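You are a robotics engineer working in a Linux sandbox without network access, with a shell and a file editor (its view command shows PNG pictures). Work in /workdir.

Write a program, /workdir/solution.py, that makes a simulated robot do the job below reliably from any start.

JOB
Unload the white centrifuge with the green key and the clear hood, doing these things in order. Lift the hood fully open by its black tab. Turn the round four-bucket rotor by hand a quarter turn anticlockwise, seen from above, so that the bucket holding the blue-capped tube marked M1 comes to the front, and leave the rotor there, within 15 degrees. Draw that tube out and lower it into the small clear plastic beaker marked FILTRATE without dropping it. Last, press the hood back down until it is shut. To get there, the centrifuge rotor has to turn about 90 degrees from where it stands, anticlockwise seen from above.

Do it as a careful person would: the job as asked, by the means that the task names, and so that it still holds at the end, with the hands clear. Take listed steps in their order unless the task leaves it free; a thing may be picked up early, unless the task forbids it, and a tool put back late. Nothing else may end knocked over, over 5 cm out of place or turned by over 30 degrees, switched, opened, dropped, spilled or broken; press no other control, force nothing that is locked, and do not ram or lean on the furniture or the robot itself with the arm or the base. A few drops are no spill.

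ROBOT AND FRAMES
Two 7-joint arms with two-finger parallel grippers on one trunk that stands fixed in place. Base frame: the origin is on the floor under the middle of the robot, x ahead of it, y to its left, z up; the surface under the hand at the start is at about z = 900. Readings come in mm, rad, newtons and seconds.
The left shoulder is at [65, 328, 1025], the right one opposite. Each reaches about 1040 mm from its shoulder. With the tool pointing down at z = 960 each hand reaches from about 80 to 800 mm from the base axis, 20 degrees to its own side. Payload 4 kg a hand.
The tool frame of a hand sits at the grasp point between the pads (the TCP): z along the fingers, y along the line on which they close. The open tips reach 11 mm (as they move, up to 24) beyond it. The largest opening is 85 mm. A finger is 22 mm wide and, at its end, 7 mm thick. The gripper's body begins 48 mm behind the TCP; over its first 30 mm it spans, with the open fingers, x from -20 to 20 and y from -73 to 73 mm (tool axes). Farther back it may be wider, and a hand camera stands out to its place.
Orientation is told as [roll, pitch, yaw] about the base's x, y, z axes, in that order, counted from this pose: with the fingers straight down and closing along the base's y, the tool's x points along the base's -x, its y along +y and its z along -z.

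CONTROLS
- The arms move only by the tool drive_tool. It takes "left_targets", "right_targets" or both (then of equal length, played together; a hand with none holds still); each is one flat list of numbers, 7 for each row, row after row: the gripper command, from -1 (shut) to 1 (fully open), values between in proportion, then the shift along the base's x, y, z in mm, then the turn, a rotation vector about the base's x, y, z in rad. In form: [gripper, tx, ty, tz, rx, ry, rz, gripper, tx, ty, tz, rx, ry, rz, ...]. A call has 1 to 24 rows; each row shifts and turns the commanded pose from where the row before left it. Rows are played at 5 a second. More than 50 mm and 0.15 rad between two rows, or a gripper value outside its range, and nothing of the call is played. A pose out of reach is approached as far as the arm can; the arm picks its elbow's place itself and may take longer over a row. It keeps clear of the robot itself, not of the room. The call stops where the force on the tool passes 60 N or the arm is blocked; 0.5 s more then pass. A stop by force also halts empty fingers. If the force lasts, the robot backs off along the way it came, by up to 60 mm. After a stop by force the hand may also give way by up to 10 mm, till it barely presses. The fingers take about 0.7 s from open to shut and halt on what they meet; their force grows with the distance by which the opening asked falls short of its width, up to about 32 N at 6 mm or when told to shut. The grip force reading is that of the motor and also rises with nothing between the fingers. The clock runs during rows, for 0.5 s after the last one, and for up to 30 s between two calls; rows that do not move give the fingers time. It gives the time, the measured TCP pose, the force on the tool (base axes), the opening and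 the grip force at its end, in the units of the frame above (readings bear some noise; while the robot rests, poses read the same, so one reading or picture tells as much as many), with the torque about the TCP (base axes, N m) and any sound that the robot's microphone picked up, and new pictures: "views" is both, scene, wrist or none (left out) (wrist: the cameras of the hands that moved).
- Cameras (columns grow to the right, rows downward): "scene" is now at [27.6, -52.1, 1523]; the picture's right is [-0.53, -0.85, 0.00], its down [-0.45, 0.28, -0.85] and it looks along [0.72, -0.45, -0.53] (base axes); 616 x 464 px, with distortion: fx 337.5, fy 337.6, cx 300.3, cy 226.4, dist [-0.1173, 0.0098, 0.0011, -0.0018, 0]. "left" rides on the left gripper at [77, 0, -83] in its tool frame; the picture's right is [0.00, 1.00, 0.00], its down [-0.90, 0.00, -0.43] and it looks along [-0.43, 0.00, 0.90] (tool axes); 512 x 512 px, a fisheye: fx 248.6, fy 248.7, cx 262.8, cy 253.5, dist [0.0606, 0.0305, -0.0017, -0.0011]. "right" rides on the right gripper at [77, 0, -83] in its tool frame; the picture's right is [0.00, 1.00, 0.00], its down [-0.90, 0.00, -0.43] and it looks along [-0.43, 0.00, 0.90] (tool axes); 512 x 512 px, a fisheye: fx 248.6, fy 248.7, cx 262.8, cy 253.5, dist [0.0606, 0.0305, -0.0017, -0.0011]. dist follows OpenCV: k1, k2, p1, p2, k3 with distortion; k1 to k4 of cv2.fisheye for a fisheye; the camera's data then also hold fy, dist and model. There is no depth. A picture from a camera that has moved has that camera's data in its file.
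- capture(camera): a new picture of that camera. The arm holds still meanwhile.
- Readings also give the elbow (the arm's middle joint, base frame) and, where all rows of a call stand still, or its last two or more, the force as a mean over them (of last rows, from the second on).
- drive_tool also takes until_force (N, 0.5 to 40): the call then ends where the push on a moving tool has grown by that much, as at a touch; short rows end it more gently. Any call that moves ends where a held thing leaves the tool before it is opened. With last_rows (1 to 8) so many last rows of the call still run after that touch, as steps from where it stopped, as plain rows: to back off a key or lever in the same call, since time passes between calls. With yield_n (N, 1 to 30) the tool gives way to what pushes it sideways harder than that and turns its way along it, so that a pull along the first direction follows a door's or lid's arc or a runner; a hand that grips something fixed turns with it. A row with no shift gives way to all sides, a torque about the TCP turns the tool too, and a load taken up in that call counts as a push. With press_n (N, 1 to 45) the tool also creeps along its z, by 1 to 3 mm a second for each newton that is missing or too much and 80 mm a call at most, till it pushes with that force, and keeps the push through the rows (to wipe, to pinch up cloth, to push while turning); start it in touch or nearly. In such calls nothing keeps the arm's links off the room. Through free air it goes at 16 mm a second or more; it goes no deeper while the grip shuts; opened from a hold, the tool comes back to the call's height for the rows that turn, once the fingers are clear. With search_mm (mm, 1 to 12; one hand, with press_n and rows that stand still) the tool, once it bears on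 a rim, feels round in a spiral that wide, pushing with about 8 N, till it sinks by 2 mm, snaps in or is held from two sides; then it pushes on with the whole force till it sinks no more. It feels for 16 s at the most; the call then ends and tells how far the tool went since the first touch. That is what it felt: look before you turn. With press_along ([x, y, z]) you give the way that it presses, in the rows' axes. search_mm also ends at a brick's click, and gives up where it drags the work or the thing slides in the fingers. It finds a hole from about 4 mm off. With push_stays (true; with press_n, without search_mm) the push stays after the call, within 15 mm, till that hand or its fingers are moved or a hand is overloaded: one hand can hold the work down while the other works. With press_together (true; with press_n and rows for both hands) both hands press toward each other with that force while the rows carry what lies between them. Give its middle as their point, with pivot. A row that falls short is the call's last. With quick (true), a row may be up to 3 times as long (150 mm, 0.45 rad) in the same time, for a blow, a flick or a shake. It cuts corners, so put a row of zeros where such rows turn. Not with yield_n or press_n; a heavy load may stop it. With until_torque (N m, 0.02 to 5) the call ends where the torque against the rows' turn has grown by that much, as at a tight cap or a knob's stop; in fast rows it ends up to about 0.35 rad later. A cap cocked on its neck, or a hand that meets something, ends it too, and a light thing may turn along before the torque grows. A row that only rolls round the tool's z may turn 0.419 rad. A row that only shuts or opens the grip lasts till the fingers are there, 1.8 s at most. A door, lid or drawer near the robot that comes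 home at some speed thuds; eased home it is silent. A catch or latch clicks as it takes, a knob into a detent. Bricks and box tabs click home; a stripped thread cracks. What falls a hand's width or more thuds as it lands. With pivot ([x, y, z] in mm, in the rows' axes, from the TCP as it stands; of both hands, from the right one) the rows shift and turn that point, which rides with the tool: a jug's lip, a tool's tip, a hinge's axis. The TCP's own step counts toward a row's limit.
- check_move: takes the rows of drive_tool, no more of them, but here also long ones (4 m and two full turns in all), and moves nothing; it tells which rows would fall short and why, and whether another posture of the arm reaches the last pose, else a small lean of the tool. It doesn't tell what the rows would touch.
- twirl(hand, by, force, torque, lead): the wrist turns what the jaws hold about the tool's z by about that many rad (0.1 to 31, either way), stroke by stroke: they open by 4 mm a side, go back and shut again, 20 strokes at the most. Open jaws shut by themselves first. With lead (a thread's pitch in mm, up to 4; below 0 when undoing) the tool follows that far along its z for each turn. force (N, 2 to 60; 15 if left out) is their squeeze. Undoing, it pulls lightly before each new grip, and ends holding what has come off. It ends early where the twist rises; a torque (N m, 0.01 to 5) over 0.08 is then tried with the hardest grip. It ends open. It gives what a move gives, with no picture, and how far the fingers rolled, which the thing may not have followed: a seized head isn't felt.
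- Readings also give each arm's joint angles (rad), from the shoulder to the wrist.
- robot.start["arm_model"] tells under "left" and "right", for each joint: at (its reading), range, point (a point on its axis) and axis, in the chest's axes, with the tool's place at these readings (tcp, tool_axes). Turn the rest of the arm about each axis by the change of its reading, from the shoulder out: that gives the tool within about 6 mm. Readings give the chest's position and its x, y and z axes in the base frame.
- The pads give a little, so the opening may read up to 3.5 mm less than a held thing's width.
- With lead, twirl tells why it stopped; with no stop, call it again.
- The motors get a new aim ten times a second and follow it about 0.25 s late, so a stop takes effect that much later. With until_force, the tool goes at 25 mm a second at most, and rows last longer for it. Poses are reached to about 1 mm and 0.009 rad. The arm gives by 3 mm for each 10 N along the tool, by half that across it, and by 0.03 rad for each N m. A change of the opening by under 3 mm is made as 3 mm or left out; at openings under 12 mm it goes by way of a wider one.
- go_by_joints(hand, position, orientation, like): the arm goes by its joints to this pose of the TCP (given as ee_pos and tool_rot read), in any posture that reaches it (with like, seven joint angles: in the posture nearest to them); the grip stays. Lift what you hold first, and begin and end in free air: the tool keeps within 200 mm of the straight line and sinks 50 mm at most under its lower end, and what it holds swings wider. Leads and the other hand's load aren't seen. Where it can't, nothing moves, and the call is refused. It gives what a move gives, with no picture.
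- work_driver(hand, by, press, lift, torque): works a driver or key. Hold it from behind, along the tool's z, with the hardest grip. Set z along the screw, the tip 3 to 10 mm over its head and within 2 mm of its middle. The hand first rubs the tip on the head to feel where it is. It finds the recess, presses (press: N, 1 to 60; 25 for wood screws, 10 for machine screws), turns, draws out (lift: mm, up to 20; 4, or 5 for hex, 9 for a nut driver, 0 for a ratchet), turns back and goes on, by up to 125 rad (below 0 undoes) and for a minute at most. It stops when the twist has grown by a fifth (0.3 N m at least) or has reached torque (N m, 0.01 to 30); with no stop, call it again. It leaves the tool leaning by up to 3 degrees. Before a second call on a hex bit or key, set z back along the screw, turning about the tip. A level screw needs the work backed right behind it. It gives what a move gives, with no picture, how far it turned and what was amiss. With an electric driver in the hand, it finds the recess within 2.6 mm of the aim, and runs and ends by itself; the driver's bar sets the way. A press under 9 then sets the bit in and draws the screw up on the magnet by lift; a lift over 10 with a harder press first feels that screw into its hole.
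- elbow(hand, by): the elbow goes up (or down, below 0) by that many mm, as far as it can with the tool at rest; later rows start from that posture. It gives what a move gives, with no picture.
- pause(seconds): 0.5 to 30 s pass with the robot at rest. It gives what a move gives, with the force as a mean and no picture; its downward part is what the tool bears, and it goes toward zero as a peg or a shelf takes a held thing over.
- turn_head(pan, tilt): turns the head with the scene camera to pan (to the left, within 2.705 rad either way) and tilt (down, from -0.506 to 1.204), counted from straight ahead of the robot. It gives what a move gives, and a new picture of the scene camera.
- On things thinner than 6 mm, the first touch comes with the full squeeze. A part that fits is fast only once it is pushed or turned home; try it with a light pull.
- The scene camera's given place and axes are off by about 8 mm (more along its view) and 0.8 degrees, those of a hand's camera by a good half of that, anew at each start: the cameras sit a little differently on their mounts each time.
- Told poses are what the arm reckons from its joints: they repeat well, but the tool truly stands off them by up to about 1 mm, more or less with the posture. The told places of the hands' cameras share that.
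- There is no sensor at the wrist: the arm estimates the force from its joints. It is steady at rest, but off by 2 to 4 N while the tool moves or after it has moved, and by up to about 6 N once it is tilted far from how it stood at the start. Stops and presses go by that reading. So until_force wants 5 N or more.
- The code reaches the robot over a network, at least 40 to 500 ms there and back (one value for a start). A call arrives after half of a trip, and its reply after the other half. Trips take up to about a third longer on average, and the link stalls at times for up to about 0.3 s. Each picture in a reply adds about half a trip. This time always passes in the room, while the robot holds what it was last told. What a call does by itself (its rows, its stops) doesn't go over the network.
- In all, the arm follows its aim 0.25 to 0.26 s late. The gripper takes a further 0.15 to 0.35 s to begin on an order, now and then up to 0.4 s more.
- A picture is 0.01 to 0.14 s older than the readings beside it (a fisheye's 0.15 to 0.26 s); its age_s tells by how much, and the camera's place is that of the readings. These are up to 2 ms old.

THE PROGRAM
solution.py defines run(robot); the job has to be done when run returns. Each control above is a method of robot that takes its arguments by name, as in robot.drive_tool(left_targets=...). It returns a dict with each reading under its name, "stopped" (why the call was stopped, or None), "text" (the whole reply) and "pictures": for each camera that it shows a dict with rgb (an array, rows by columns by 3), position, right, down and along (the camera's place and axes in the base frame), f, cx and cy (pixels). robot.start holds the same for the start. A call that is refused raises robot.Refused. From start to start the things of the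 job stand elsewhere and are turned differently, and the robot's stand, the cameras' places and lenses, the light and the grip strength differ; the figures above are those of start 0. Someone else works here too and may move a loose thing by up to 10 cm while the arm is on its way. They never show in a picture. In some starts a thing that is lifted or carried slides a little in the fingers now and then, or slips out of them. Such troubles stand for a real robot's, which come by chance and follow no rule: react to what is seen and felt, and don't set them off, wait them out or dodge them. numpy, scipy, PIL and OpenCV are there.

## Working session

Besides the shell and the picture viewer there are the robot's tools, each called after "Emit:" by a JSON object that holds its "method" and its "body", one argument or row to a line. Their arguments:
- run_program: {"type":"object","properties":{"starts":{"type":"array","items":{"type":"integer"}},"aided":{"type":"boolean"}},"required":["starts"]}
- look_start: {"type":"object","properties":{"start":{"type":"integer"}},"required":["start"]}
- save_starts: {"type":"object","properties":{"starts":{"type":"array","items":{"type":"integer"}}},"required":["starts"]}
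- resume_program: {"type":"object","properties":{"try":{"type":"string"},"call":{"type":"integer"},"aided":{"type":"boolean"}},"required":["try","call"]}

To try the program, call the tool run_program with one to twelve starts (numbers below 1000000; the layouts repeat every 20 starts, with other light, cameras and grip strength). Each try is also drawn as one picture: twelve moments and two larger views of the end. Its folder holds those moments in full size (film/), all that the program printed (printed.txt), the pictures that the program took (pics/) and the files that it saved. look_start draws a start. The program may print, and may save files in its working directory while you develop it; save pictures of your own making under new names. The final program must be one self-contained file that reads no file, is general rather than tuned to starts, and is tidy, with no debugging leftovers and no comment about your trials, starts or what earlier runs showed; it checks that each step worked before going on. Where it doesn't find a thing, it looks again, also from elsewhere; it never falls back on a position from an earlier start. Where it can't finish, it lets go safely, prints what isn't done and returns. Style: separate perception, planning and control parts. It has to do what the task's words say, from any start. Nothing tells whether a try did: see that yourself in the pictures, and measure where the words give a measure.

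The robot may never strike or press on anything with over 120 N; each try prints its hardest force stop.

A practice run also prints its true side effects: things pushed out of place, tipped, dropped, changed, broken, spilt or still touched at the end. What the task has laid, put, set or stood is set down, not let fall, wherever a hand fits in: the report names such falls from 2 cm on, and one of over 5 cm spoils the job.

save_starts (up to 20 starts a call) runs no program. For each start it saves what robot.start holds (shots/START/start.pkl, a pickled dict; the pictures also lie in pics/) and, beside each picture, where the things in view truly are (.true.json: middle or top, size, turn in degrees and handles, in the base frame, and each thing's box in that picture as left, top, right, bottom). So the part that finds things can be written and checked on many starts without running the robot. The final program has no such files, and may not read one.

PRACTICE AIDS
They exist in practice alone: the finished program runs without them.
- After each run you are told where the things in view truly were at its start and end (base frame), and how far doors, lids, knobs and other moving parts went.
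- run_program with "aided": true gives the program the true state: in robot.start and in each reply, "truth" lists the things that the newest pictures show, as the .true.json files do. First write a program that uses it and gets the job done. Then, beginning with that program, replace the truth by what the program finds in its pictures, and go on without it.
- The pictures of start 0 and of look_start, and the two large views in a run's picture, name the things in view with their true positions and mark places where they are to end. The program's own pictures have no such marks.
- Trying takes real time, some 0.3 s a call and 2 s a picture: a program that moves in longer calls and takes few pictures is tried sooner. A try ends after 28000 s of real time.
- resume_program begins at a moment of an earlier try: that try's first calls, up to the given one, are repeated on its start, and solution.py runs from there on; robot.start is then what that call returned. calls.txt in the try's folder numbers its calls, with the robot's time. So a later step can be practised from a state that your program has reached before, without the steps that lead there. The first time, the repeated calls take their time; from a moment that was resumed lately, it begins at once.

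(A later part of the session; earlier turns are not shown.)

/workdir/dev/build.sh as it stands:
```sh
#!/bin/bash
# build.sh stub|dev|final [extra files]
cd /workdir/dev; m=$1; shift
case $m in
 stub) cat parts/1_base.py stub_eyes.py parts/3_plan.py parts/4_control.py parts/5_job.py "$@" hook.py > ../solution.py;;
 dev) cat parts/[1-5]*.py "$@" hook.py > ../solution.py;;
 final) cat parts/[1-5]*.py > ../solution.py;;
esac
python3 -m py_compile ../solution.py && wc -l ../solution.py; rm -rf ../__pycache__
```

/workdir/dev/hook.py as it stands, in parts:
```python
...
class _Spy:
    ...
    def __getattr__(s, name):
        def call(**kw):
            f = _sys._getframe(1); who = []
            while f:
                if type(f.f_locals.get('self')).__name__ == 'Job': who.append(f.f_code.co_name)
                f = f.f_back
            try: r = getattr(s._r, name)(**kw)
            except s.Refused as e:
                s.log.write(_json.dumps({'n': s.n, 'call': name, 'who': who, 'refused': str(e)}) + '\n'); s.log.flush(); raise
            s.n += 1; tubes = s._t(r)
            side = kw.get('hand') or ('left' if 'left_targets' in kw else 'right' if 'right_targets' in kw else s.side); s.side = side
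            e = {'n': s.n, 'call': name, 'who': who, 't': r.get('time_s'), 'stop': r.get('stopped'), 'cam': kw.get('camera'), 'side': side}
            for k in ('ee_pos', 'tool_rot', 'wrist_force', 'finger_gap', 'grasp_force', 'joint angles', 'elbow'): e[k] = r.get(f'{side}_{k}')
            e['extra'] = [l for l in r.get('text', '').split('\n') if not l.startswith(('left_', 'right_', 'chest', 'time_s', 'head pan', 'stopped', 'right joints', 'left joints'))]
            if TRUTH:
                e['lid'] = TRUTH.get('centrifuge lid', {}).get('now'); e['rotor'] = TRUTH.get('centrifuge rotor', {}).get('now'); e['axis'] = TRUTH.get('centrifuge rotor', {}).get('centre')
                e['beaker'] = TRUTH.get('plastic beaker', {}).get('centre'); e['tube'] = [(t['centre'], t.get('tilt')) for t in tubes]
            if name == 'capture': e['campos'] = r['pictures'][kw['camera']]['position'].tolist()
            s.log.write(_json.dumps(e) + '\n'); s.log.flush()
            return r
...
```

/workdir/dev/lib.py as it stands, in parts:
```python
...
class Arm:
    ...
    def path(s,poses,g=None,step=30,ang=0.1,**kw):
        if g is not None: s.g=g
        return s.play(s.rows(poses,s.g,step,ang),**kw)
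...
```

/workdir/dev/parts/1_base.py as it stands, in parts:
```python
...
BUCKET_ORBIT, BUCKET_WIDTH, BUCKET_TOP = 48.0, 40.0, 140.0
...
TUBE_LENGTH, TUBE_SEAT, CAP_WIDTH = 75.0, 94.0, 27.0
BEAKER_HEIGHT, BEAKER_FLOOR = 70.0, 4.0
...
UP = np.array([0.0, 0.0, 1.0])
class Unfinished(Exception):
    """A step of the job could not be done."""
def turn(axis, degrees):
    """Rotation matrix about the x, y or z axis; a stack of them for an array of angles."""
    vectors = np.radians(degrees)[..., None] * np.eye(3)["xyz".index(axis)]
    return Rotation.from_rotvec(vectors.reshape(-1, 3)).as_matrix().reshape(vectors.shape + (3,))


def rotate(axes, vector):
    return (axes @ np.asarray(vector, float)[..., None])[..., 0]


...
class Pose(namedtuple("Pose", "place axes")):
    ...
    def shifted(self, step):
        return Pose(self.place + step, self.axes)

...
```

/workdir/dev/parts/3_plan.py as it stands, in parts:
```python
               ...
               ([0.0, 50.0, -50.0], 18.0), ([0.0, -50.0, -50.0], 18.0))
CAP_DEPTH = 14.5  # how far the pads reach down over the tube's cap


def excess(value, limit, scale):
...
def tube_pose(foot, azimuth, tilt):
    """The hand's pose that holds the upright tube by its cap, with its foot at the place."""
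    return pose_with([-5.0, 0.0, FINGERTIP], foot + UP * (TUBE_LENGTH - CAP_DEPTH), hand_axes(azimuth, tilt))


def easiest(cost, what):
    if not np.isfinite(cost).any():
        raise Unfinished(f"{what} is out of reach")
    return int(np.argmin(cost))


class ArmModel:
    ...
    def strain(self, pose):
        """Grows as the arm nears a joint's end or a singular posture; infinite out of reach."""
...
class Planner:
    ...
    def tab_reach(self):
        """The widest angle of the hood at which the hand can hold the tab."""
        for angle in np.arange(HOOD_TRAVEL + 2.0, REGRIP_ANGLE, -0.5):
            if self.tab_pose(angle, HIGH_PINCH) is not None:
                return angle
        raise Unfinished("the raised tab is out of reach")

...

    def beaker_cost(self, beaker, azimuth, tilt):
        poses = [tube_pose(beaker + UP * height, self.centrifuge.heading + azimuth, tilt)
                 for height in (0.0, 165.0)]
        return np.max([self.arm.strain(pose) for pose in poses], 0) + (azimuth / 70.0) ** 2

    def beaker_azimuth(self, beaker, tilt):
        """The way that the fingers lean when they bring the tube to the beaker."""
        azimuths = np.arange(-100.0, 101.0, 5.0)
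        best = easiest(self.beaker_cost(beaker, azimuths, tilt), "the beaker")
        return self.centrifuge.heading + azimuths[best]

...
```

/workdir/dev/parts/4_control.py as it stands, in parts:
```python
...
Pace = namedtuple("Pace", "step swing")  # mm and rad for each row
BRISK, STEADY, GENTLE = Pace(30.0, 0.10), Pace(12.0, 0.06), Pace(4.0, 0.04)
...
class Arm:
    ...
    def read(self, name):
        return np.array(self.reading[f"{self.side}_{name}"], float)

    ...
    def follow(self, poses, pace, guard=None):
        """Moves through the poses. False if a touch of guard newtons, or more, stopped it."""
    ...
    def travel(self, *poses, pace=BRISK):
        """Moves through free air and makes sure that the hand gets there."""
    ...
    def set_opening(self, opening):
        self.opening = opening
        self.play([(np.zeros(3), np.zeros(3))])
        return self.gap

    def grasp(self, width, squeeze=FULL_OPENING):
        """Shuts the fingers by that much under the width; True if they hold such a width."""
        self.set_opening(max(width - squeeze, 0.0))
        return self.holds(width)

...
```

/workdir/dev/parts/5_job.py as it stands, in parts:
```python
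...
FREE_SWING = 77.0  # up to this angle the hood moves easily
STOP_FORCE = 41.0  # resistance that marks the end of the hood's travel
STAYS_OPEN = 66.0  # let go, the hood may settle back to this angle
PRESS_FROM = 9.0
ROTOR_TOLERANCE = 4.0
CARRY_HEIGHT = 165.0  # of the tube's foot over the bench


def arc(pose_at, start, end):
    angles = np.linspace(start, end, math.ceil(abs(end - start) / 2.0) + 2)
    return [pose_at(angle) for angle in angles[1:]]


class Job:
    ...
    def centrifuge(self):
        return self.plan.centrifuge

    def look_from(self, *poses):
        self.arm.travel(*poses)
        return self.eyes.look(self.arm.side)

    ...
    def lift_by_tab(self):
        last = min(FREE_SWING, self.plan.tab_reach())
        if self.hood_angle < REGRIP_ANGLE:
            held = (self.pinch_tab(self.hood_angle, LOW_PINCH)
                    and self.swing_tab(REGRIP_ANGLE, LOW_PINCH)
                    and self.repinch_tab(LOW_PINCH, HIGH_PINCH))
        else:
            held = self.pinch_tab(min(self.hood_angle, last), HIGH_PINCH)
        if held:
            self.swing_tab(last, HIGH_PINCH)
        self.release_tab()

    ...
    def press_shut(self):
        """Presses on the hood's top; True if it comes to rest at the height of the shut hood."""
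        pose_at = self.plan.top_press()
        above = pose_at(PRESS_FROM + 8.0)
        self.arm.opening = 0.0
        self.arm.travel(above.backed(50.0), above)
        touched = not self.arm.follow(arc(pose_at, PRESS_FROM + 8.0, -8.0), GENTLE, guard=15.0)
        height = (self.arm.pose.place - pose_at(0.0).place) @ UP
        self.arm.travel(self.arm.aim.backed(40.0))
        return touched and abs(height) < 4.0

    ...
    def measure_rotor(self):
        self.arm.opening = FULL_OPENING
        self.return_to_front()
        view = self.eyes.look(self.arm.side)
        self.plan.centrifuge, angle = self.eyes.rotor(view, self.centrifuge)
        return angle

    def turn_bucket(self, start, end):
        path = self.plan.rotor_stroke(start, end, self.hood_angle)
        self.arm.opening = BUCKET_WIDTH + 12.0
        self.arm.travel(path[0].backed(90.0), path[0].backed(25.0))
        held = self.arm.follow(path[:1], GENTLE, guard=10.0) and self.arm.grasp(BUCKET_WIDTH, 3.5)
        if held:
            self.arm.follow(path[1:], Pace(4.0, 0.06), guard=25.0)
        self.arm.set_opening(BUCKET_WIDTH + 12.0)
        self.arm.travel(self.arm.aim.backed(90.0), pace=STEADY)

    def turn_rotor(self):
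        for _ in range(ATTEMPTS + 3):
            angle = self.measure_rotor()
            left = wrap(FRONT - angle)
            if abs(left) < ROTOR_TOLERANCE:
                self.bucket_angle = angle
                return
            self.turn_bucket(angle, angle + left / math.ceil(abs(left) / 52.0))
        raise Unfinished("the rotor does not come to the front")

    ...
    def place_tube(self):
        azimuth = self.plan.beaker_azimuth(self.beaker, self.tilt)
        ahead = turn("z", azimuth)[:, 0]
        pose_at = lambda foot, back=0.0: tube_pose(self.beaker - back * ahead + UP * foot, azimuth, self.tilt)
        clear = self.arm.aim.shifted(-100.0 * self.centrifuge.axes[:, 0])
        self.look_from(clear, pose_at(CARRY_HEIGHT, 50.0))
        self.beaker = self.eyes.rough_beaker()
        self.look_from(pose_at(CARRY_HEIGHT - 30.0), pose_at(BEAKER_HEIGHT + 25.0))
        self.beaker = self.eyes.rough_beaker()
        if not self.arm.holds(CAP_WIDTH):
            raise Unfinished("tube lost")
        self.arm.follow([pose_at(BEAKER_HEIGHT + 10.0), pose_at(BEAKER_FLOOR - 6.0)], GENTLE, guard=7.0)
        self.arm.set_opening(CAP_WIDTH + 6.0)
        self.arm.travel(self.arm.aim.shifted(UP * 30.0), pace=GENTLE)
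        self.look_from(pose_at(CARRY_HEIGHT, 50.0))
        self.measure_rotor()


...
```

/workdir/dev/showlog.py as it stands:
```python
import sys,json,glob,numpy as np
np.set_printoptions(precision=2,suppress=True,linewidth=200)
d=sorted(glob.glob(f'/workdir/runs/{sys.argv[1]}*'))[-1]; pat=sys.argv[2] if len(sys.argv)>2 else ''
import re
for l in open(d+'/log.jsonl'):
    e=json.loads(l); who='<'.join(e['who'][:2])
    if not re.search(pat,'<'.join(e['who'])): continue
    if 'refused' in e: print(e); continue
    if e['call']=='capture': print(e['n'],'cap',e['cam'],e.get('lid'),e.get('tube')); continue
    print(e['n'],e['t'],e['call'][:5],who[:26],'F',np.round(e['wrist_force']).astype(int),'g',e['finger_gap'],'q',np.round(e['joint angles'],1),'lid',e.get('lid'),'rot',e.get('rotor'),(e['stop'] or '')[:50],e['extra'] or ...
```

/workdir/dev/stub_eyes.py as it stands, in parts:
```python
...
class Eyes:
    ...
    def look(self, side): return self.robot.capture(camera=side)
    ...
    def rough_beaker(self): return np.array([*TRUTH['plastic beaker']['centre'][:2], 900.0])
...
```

View /workdir/runs/011_start12/film.png

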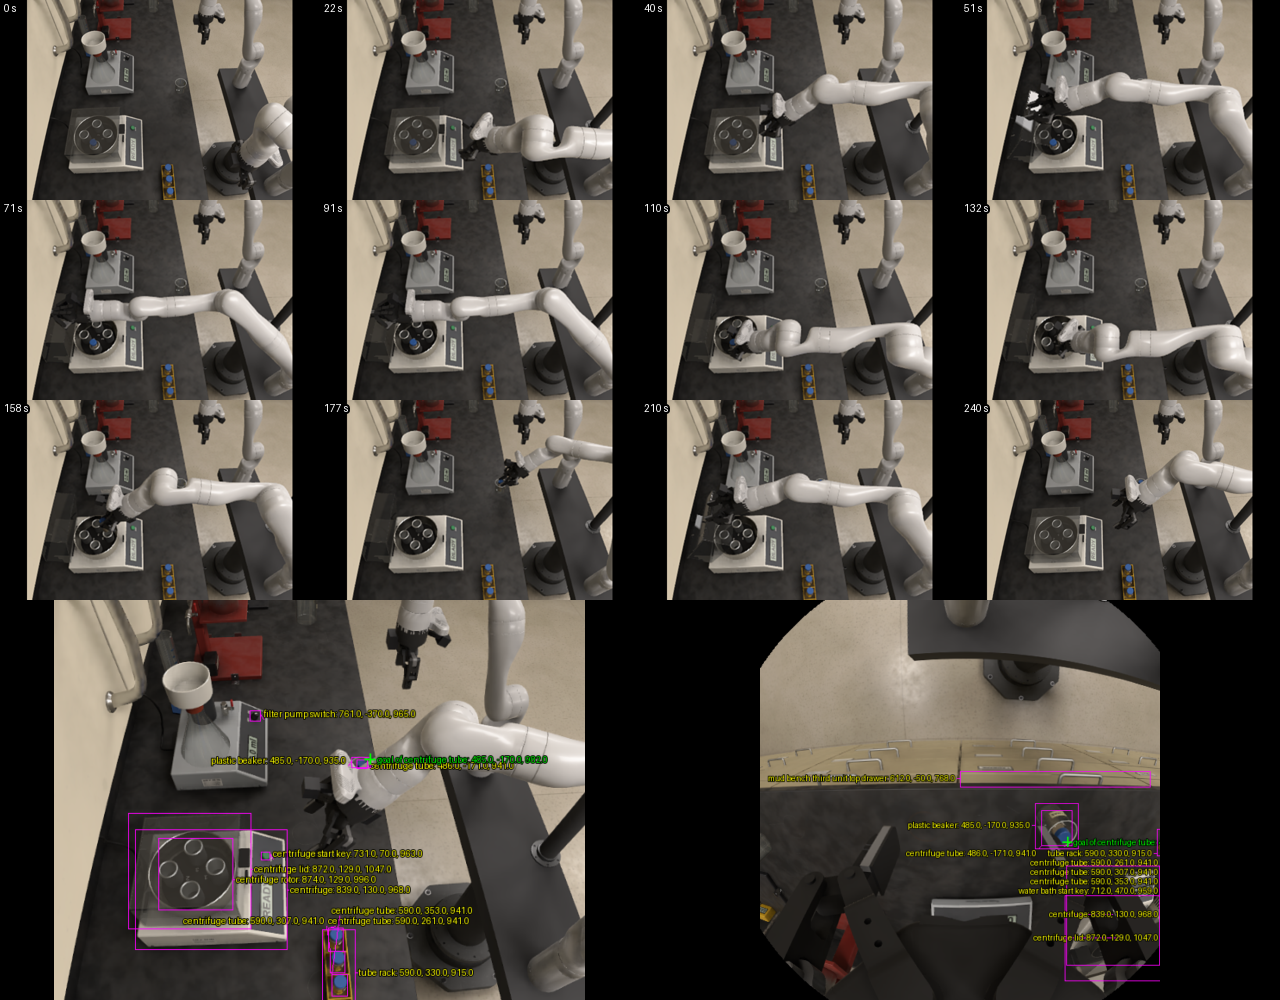

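```bash
cd /workdir/dev; python3 - <<'EOF'
import json,glob
for d in sorted(glob.glob('/workdir/runs/0[01][18]_*')):
    print(d[-12:], end=': ')
    prev=None
    for l in open(d+'/log.jsonl'):
        e=json.loads(l)
        if e['call']=='drive_tool' and prev and e['finger_gap']<prev-4 and e['finger_gap']>1 and e['who'][0] in('turn_bucket','draw_tube','pinch_tab') and e['finger_gap']<42: print(e['who'][0][:6],e['finger_gap'],e['grasp_force'],end=' | ')
        prev=e.get('finger_gap') or prev
    print()
    for l in open(d+'/log.jsonl'):
        e=json.loads(l)
        if e.get('extra'): 
            x=[t for t in e['extra'] if 'joints allow' not in t]
            if x: print('    ',e['n'],e['who'][0],x)
EOF
python3 showlog.py 011_start10 'draw|place' | cut -c1-200; python3 showlog.py 011_start12 'find_c' | cut -c1-200;  python3 showlog.py 008_start3 'find_c' | cut -c1-150
```

```text
s/008_start3: pinch_ 40.0 37.7 | turn_b 38.1 19.7 | turn_b 39.7 19.2 | turn_b 38.4 18.3 | draw_t 25.6 37.2 | pinch_ 40.0 37.7 | 
     5 look_from ['taken']
     7 look_from ['taken']
     9 look_from ['taken']
     11 look_from ['taken']
     30 look_from ['taken']
     32 measure_rotor ['taken']
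     42 measure_rotor ['taken']
     52 measure_rotor ['taken']
     60 measure_rotor ['taken']
     65 draw_tube ['taken']
     67 look_from ['taken']
     69 look_from ['taken']
     75 look_from ['taken']
     77 measure_rotor ['taken']
     79 look_from ['taken']
     91 press_shut ['heard: thud']
     95 look_from ['taken']
     101 look_from ['taken']
s/008_start4: pinch_ 40.1 41.5 | turn_b 39.1 16.5 | turn_b 40.1 20.5 | draw_t 25.6 41.8 | pinch_ 40.1 41.8 | 
     5 look_from ['taken']
     7 look_from ['taken']
     9 look_from ['taken']
     11 look_from ['taken']
     30 look_from ['taken']
     32 measure_rotor ['taken']
     40 measure_rotor ['taken']
     48 measure_rotor ['taken']
     53 draw_tube ['taken']
     55 look_from ['taken']
     57 look_from ['taken']
     63 look_from ['taken']
     67 measure_rotor ['taken']
     69 look_from ['taken']
     85 look_from ['taken']
     92 look_from ['taken']
s/011_start1: pinch_ 40.0 42.7 | turn_b 38.4 17.5 | turn_b 39.6 17.3 | draw_t 26.0 42.5 | pinch_ 40.0 42.6 | 
     5 look_from ['taken']
     7 look_from ['taken']
     9 look_from ['taken']
     11 look_from ['taken']
     24 look_from ['taken']
     40 look_from ['taken']
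     42 measure_rotor ['taken']
     50 measure_rotor ['taken']
     58 measure_rotor ['taken']
     63 draw_tube ['taken']
     65 look_from ['taken']
     67 look_from ['taken']
     73 look_from ['taken']
     75 measure_rotor ['taken']
     77 look_from ['taken']
     90 press_shut ['heard: thud']
     93 look_from ['taken']
/011_start10: pinch_ 39.9 41.7 | turn_b 38.4 20.4 | turn_b 39.9 17.3 | draw_t 26.7 41.6 | pinch_ 39.9 41.6 | 
     5 look_from ['taken']
     7 look_from ['taken']
     9 look_from ['taken']
     11 look_from ['taken']
     24 look_from ['taken']
     40 look_from ['taken']
     42 measure_rotor ['taken']
     50 measure_rotor ['taken']
     60 measure_rotor ['taken']
     65 draw_tube ['taken']
     67 look_from ['taken']
     69 look_from ['taken']
     75 look_from ['taken']
     79 measure_rotor ['taken']
     81 look_from ['taken']
     97 look_from ['taken']
/011_start12: pinch_ 40.1 39.7 | turn_b 38.4 20.0 | turn_b 40.1 21.0 | draw_t 26.8 39.4 | pinch_ 40.1 39.8 | 
     5 look_from ['taken']
     7 look_from ['taken']
     9 look_from ['taken']
     11 look_from ['taken']
     24 look_from ['taken']
     39 look_from ['taken']
     41 measure_rotor ['taken']
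     49 measure_rotor ['taken']
     57 measure_rotor ['taken']
     62 draw_tube ['taken']
     64 look_from ['taken']
     66 look_from ['taken']
     72 look_from ['taken']
     76 measure_rotor ['taken']
     78 look_from ['taken']
     91 press_shut ['heard: thud']
     94 look_from ['taken']
/011_start14: pinch_ 40.0 38.7 | turn_b 39.1 19.5 | turn_b 40.0 19.2 | draw_t 26.0 38.6 | pinch_ 40.0 38.7 | 
     5 look_from ['taken']
     7 look_from ['taken']
     9 look_from ['taken']
     11 look_from ['taken']
     24 look_from ['taken']
     40 look_from ['taken']
     42 measure_rotor ['taken']
     50 measure_rotor ['taken']
     60 measure_rotor ['taken']
     65 draw_tube ['taken']
     67 look_from ['taken']
     69 look_from ['taken']
     75 look_from ['taken']
     77 measure_rotor ['taken']
     79 look_from ['taken']
     87 look_from ['taken']
     103 look_from ['taken']
/011_start19: pinch_ 40.0 27.3 | turn_b 39.2 16.3 | turn_b 38.0 15.9 | turn_b 38.0 16.3 | draw_t 26.4 26.9 | pinch_ 40.0 26.7 | 
     5 look_from ['taken']
     7 look_from ['taken']
     9 look_from ['taken']
     11 look_from ['taken']
     24 look_from ['taken']
     38 look_from ['taken']
     40 measure_rotor ['taken']
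     48 measure_rotor ['taken']
     56 measure_rotor ['taken']
     64 measure_rotor ['taken']
     69 draw_tube ['taken']
     71 look_from ['taken']
     73 look_from ['taken']
     79 look_from ['taken']
     81 measure_rotor ['taken']
     83 look_from ['taken']
     91 look_from ['taken']
     104 press_shut ['heard: thud']
     107 look_from ['taken']
s/011_start7: pinch_ 39.9 21.5 | turn_b 38.1 3.1 | turn_b 38.1 2.5 | turn_b 38.1 2.4 | turn_b 38.1 2.6 | turn_b 38.1 2.7 | turn_b 38.4 4.0 | 
     5 look_from ['taken']
     7 look_from ['taken']
     9 look_from ['taken']
     11 look_from ['taken']
     24 look_from ['taken']
     39 look_from ['taken']
     41 measure_rotor ['taken']
     48 measure_rotor ['taken']
     55 measure_rotor ['taken']
     62 measure_rotor ['taken']
     69 measure_rotor ['taken']
     76 measure_rotor ['taken']
61 127.9 drive draw_tube F [0 2 0] g 45.3 q [-0.4  0.5 -0.5  1.1  0.5  1.3 -0.6] lid 77.4 rot 87.0  
62 130.7 drive draw_tube F [0 1 1] g 45.3 q [-0.4  0.6 -0.4  1.1  0.5  1.2 -0.7] lid 77.4 rot 87.0  
63 132.4 drive draw_tube F [0 1 1] g 26.7 q [-0.4  0.6 -0.4  1.1  0.5  1.2 -0.7] lid 77.4 rot 87.3  
64 135.8 drive draw_tube F [0 1 0] g 26.7 q [-0.4  0.6 -0.5  0.8  0.5  1.4 -0.6] lid 77.3 rot 87.3  
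65 cap right 77.3 [[[679.0, -491.0, 1103.0], 0]]
66 140.2 drive look_from<place_tube F [0 1 0] g 26.7 q [-0.5 -0.3 -0.4  1.8  0.3  1.7 -1.7] lid 77.3 rot 87.3  
67 cap right 77.3 [[[241.0, -426.0, 1103.0], 0]]
68 142.3 drive look_from<place_tube F [-1  0 -1] g 26.7 q [-0.5 -0.3 -0.3  2.   0.3  1.4 -1.6] lid 77.3 rot 87.3  
69 cap right 77.3 [[[227.0, -474.0, 1033.0], 0]]
70 145.8 drive place_tube F [-1  1  0] g 26.7 q [-0.5 -0.2 -0.3  2.2  0.4  1.2 -1.7] lid 77.3 rot 87.3  
71 148.9 drive place_tube F [-2  0  2] g 26.7 q [-0.5 -0.2 -0.3  2.3  0.4  1.1 -1.8] lid 77.3 rot 87.3 stopped in row 13 (right hand): the force on the t 
72 151.0 drive place_tube F [-1  0  4] g 33.9 q [-0.5 -0.2 -0.3  2.3  0.4  1.1 -1.8] lid 77.3 rot 87.3  
73 153.8 drive place_tube F [-1  0 -2] g 34.5 q [-0.5 -0.2 -0.3  2.2  0.4  1.2 -1.8] lid 77.3 rot 87.3  
74 156.0 drive look_from<place_tube F [0 2 0] g 34.5 q [-0.5 -0.3 -0.4  1.8  0.3  1.7 -1.7] lid 77.3 rot 87.3  
75 cap right 77.3 [[[228.0, -472.0, 941.0], 0]]
76 159.4 drive return_to_front<measure_ro F [-1  1  1] g 84.9 q [-0.2  0.2 -0.6  1.5  0.7  1.3 -1.3] lid 77.3 rot 87.3  
77 161.8 go_by return_to_front<measure_ro F [-1  1  0] g 84.9 q [ 0.3  0.1 -0.1  1.6  0.6  1.2 -1.2] lid 77.3 rot 87.3  
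78 162.9 pause return_to_front<measure_ro F [0 0 0] g 84.9 q [ 0.3  0.1 -0.1  1.6  0.6  1.2 -1.2] lid 77.3 rot 87.3  
79 cap right 77.3 [[[228.0, -472.0, 941.0], 0]]
1 2.0 drive take_posture<find_centrifu F [ 1  1 -1] g 85.1 q [-2.  -0.3 -1.4  1.3 -0.3  1.9 -2.6] lid -0.0 rot -0.0  
2 9.4 go_by take_posture<find_centrifu F [ 1  4 -2] g 85.1 q [ 0.5  0.3 -0.   1.1  0.3  1.2 -0.5] lid -0.0 rot -0.0  
3 10.9 pause take_posture<find_centrifu F [ 1  4 -2] g 85.1 q [ 0.5  0.3 -0.   1.1  0.3  1.2 -0.5] lid -0.0 rot -0.0  
4 12.9 drive look_from<find_centrifuge F [ 1  2 -1] g 85.1 q [ 0.5  0.3 -0.   1.3  0.3  1.  -0.6] lid -0.0 rot -0.0  
5 cap left -0.0 [[[875.0, 178.0, 1031.0], 0]]
6 16.4 drive look_from<find_centrifuge F [ 0  3 -3] g 85.1 q [ 0.8  0.7  0.2  0.9  0.6  1.3 -1.3] lid -0.0 rot -0.0  
7 cap left -0.0 [[[875.0, 178.0, 1031.0], 0]]
8 21.1 drive look_from<find_centrifuge F [ 0  2 -2] g 85.1 q [-0.5  0.4 -0.7  1.4 -0.   0.9  0.5] lid -0.0 rot -0.0  
9 cap left -0.0 [[[875.0, 178.0, 1031.0], 0]]
1 1.9 drive take_posture<find_centrifu F [1 0 1] g 85.1 q [ 1.8 -0.3  1.3  1.3  0.3  1.9  2.8] lid -0.0 rot -0.0  ["left joints allow a turn about the
2 11.8 go_by take_posture<find_centrifu F [0 0 1] g 85.1 q [-0.4 -0.3  0.   1.6  0.2  1.2 -0.3] lid -0.0 rot -0.0  
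3 13.1 pause take_posture<find_centrifu F [0 0 1] g 85.1 q [-0.4 -0.3  0.   1.6  0.2  1.2 -0.3] lid -0.0 rot -0.0  
4 14.9 drive look_from<find_centrifuge F [-1  0  1] g 85.1 q [-0.4 -0.3  0.   1.8  0.2  1.1 -0.4] lid -0.0 rot -0.0  ["left joints allow a turn about 
5 cap left -0.0 [[[493.0, 745.0, 1031.0], 0]]
6 18.2 drive look_from<find_centrifuge F [-1  1  1] g 85.1 q [-0.4  0.1 -0.5  1.6  0.7  1.4 -1.6] lid -0.0 rot -0.0  ["left joints allow a turn about 
7 cap left -0.0 [[[493.0, 745.0, 1031.0], 0]]
8 22.6 drive look_from<find_centrifuge F [0 0 1] g 85.1 q [ 0.4 -0.6  1.   1.9  0.2  1.   0.5] lid -0.0 rot -0.0  ["left joints allow a turn about the
9 cap left -0.0 [[[493.0, 745.0, 1031.0], 0]]
```

```bash
cd /workdir/dev; cat mont.py; ls /workdir/runs/011_start1/pics | head -50 | tr '\n' ' '; R=/workdir/runs; python3 mont.py /workdir/tmp/m.png 3 1 $R/011_start1/pics/005_left.png $R/011_start1/pics/007_left.png $R/011_start1/pics/009_left.png $R/011_start10/pics/005_right.png $R/011_start14/pics/007_left.png $R/011_start19/pics/009_left.png
```

```text
import sys,cv2,numpy as np
out,n,sc=sys.argv[1],int(sys.argv[2]),float(sys.argv[3])
ims=[cv2.imread(f) for f in sys.argv[4:]]
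for im,f in zip(ims,sys.argv[4:]): cv2.putText(im,'/'.join(f.split('/')[-3::2])[:-4],(4,16),0,0.5,(0,255,255),1)
h=max(i.shape[0] for i in ims); w=max(i.shape[1] for i in ims)
ims=[cv2.copyMakeBorder(i,0,h-i.shape[0],0,w-i.shape[1],0) for i in ims]
while len(ims)%n: ims.append(ims[0]*0)
M=np.vstack([np.hstack(ims[i:i+n]) for i in range(0,len(ims),n)])
cv2.imwrite(out,cv2.resize(M,None,fx=sc,fy=sc,interpolation=cv2.INTER_CUBIC if sc>1 else cv2.INTER_AREA))
000_left.json 000_left.png 000_right.json 000_right.png 000_scene.json 000_scene.png 006_left.json 006_left.png 009_left.json 009_left.png 011_left.json 011_left.png 014_left.json 014_left.png 031_left.json 031_left.png 052_left.json 052_left.png 054_left.json 054_left.png 065_left.json 065_left.png 075_left.json 075_left.png 081_left.json 081_left.png 084_left.json 084_left.png 086_left.json 086_left.png 093_left.json 093_left.png 096_left.json 096_left.png 098_left.json 098_left.png 117_left.json 117_left.png [ WARN:0@0.011] global loadsave.cpp:275 findDecoder imread_('/workdir/runs/011_start1/pics/005_left.png'): can't open/read file: check file path/integrity
[ WARN:0@0.011] global loadsave.cpp:275 findDecoder imread_('/workdir/runs/011_start1/pics/007_left.png'): can't open/read file: check file path/integrity
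[ WARN:0@0.030] global loadsave.cpp:275 findDecoder imread_('/workdir/runs/011_start10/pics/005_right.png'): can't open/read file: check file path/integrity
[ WARN:0@0.030] global loadsave.cpp:275 findDecoder imread_('/workdir/runs/011_start14/pics/007_left.png'): can't open/read file: check file path/integrity
Traceback (most recent call last):
  File "/workdir/dev/mont.py", line 5, in <module>
    h=max(i.shape[0] for i in ims); w=max(i.shape[1] for i in ims)
  File "/workdir/dev/mont.py", line 5, in <genexpr>
    h=max(i.shape[0] for i in ims); w=max(i.shape[1] for i in ims)
          ^^^^^^^
AttributeError: 'NoneType' object has no attribute 'shape'
```

```bash
cd /workdir/dev; cat > data.py <<'EOF'
import glob, json, os, re, pickle, numpy as np, cv2
def pic(path):
    p = json.load(open(path + '.json')); p['rgb'] = cv2.imread(path + '.png')[..., ::-1].copy(); return p
def captures(run):
    """[(log entry, path without extension)] of a run, in order"""
    d = sorted(glob.glob(f'/workdir/runs/{run}'))[-1]
    log = [json.loads(l) for l in open(d + '/log.jsonl')]
    caps = [e for e in log if e['call'] in ('capture', 'turn_head') and 'refused' not in e]
    files = [f[:-4] for f in sorted(glob.glob(d + '/pics/*.png')) if not os.path.basename(f).startswith('000')]
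    assert len(caps) == len(files), (d, len(caps), len(files))
    return list(zip(caps, files))
def start_of(run): return int(run.split('start')[1])
if __name__ == '__main__':
    import sys
    for run in sys.argv[2:]:
        print(' '.join(f + '.png' for e, f in captures(run) if re.search(sys.argv[1], '<'.join(e['who']))))
EOF
python3 mont.py /workdir/tmp/m.png 3 1 $(python3 data.py find_centr 011_start1 011_start19); cat /workdir/runs/011_start1/pics/006_left.json
```

```text
{"position": [573.9, 402.4, 1300.4], "right": [0.7078, -0.7064, -0.0025], "down": [-0.6897, -0.6903, -0.2183], "along": [0.1525, 0.1563, -0.9759], "f": 248.6, "cx": 262.8, "cy": 253.5, "fy": 248.7, "dist": [0.0606, 0.0305, -0.0017, -0.0011], "model": "fisheye", "age_s": 0.224}
```

View /workdir/tmp/m.png

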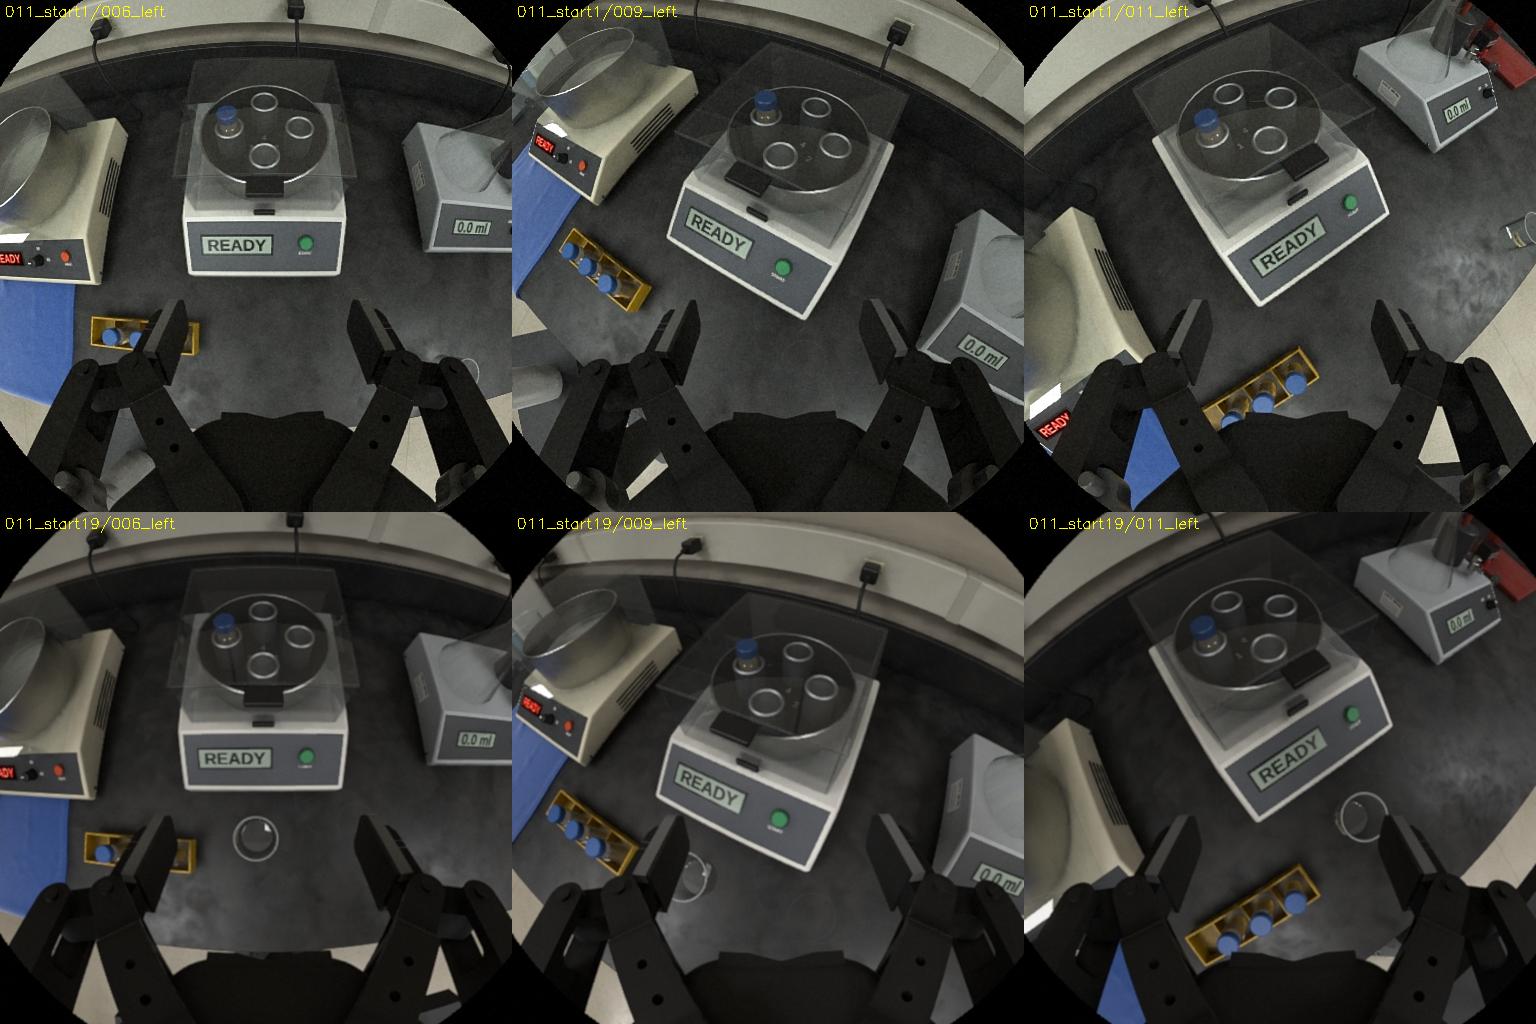

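```bash
cd /workdir/dev; python3 mont.py /workdir/tmp/m.png 4 0.78 $(python3 data.py 'find_beak|hood|draw|place' 011_start14)
```

```text
(no output)
```

View /workdir/tmp/m.png

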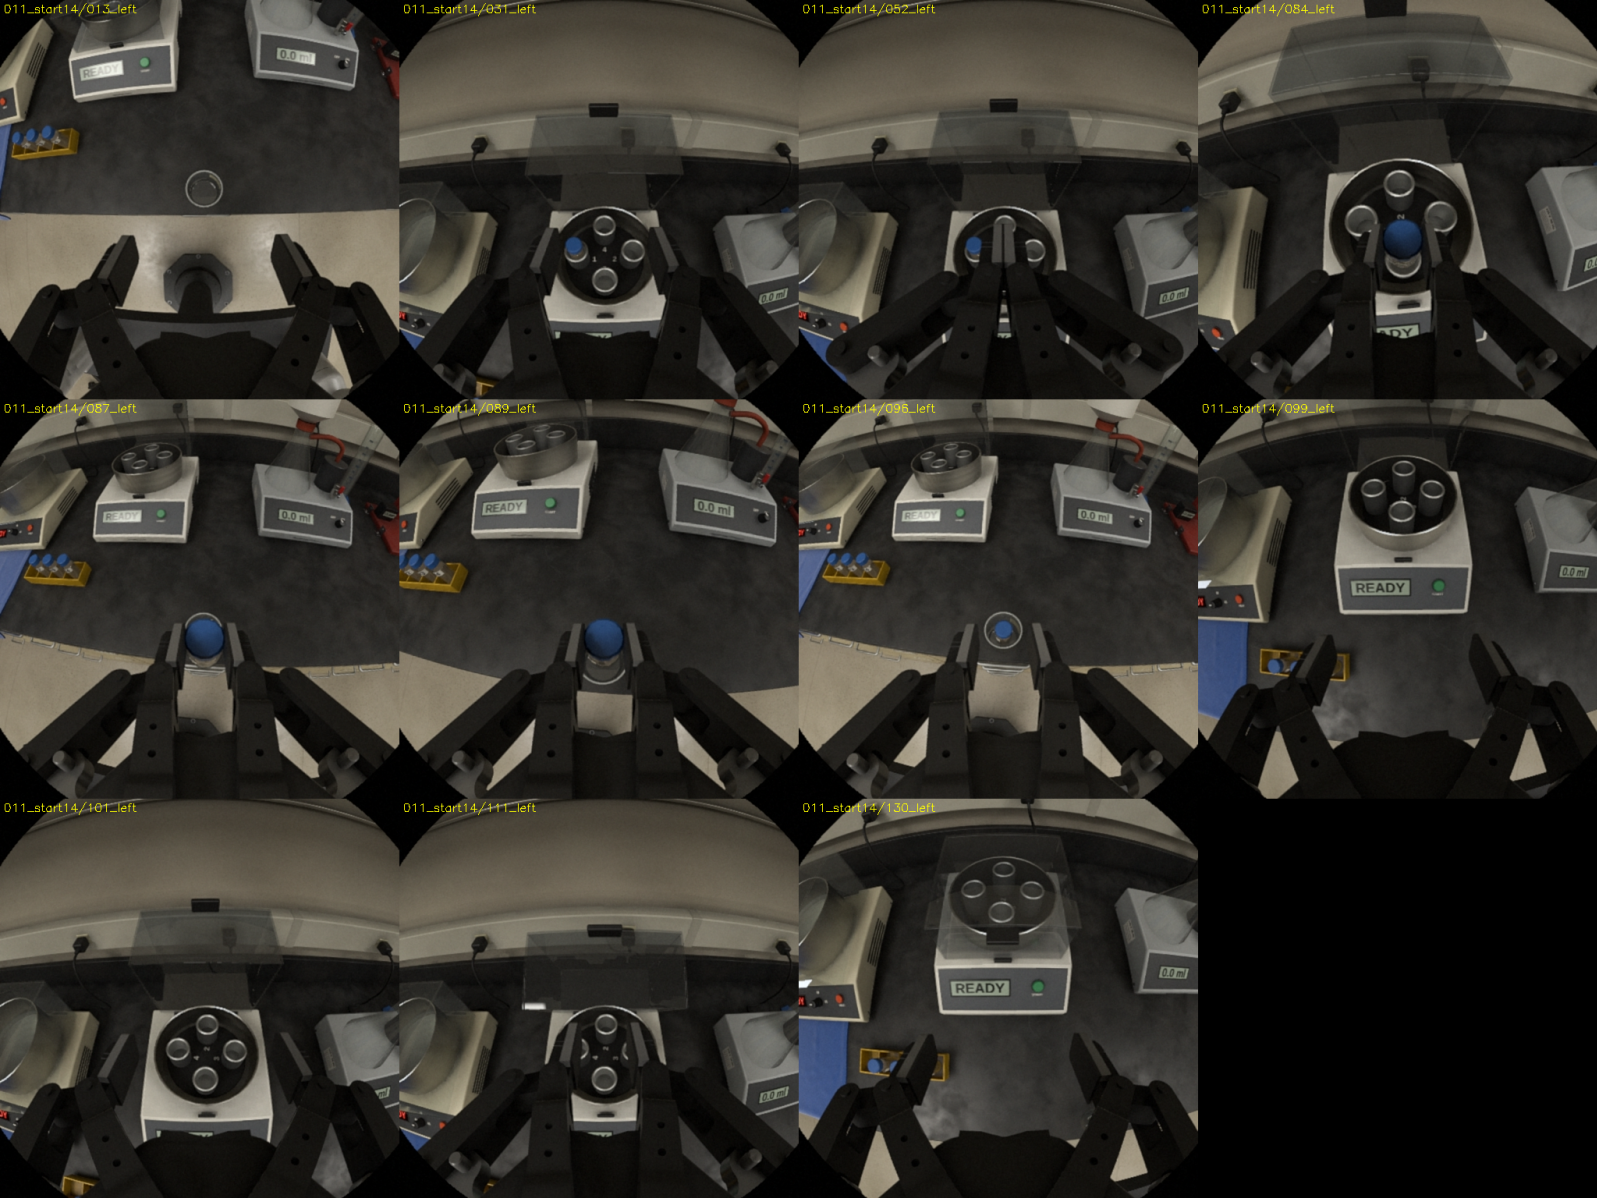

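```bash
cd /workdir/dev; python3 - <<'EOF'
p='parts/3_plan.py'; s=open(p).read()
old=s[s.index('    def beaker_cost('):s.index('    def beaker_azimuth(')]
new='''    def beaker_cost(self, beaker, azimuth, tilt):
        heading = self.centrifuge.heading + azimuth
        poses = [tube_pose(beaker + UP * height, heading, tilt) for height in (0.0, CARRY_HEIGHT)]
        poses.append(carry_view(beaker, heading, tilt))
        return np.max([self.arm.strain(pose) for pose in poses], 0) + (azimuth / 70.0) ** 2

'''
s=s.replace(old,new)
s=s.replace('''def easiest(cost''','''def carry_view(beaker, azimuth, tilt):
    """A pose short of the beaker, from which the camera sees it past the carried tube."""
    return tube_pose(beaker + rotate(turn("z", azimuth), [-95.0, 0.0, 125.0]), azimuth, tilt)


def easiest(cost''')
s=s.replace('''over the tube's cap
''','''over the tube's cap
CARRY_HEIGHT = 165.0  # of the tube's foot over the bench
''')
open(p,'w').write(s)
p='parts/5_job.py'; s=open(p).read()
s=s.replace('''CARRY_HEIGHT = 165.0  # of the tube's foot over the bench
''','')
s=s.replace("last = min(FREE_SWING, self.plan.tab_reach())","last = min(FREE_SWING, self.plan.tab_reach() - 3.5)")
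s=s.replace("STAYS_OPEN = 66.0","STAYS_OPEN = 64.0")
s=s.replace('''        held = self.arm.follow(path[:1], GENTLE, guard=10.0) and self.arm.grasp(BUCKET_WIDTH, 3.5)
        if held:
''','''        if self.arm.follow(path[:1], GENTLE, guard=10.0):
            self.arm.set_opening(BUCKET_WIDTH - 4.0)
''')
old=s[s.index('        ahead = turn("z", azimuth)[:, 0]'):s.index('        self.measure_rotor()\n\n\ndef run')]
new='''        pose_at = lambda foot: tube_pose(self.beaker + UP * foot, azimuth, self.tilt)
        clear = self.arm.aim.shifted(-100.0 * self.centrifuge.axes[:, 0])
        self.look_from(clear, carry_view(self.beaker, azimuth, self.tilt))
        self.beaker = self.eyes.rough_beaker()
        self.look_from(pose_at(BEAKER_HEIGHT + 45.0), pose_at(BEAKER_HEIGHT + 20.0))
        self.beaker = self.eyes.rough_beaker()
        if not self.arm.holds(CAP_WIDTH):
            raise Unfinished("tube lost")
        self.arm.follow([pose_at(BEAKER_HEIGHT + 10.0), pose_at(25.0)], GENTLE, guard=7.0)
        self.eyes.look(self.arm.side)
        self.arm.follow([pose_at(BEAKER_FLOOR - 6.0)], Pace(2.5, 0.04), guard=6.0)
        self.eyes.look(self.arm.side)
        self.arm.set_opening(CAP_WIDTH + 5.0)
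        self.arm.travel(self.arm.aim.shifted(UP * 30.0), pace=GENTLE)
        self.look_from(carry_view(self.beaker, azimuth, self.tilt))
'''
s=s.replace(old,new)
s=s.replace("arc(pose_at, PRESS_FROM + 8.0, -8.0), GENTLE, guard=15.0)","arc(pose_at, PRESS_FROM + 8.0, -8.0), Pace(2.5, 0.04), guard=15.0)")
open(p,'w').write(s)
p='parts/4_control.py'; s=open(p).read()
old=s[s.index('    def grasp('):]
new='''    def grasp(self, width):
        self.set_opening(0.0)
        return self.holds(width)

    def holds(self, width):
        return self.opening == 0.0 and abs(self.gap - width) < 4.0


'''
s=s.replace(old,new)
open(p,'w').write(s)
EOF
sed -i "s/'right joints', 'left joints'))/'right joints', 'left joints', 'taken'))/" hook.py
cat > summ.py <<'EOF'
import sys,json,glob,numpy as np
for d in sorted(glob.glob(f'/workdir/runs/{sys.argv[1]}*')):
    L=[json.loads(l) for l in open(d+'/log.jsonl')]; L=[e for e in L if 'refused' not in e]
    b=[e['beaker'] for e in L if e.get('beaker')]
    mv=[(e['n'],e['who'][:2],e['beaker']) for p,e in zip(L,L[1:]) if p.get('beaker') and e.get('beaker') and np.linalg.norm(np.subtract(p['beaker'],e['beaker']))>4]
    ax=[(e['n'],e['who'][:2],e['axis']) for p,e in zip(L,L[1:]) if p.get('axis') and e.get('axis') and np.linalg.norm(np.subtract(p['axis'],e['axis']))>3]
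    print(d.split('/')[-1],'beaker moves',mv,'centrifuge moves',ax,'sounds',[(e['n'],e['who'][0],e['extra']) for e in L if e['extra'] and e['extra']!=['taken']])
    for e in L:
        if e['call']=='capture' and set(e['who'])&{'draw_tube','place_tube'} and 'measure_rotor' not in e['who'] and e.get('tube'):
            c,t=e['tube'][0]; print('   [',e['n'],np.round(np.subtract(c,e['ee_pos'])).astype(int)[2],t,e['finger_gap'],']',end='')
    print()
EOF
./build.sh stub
```

```text
779 ../solution.py
```

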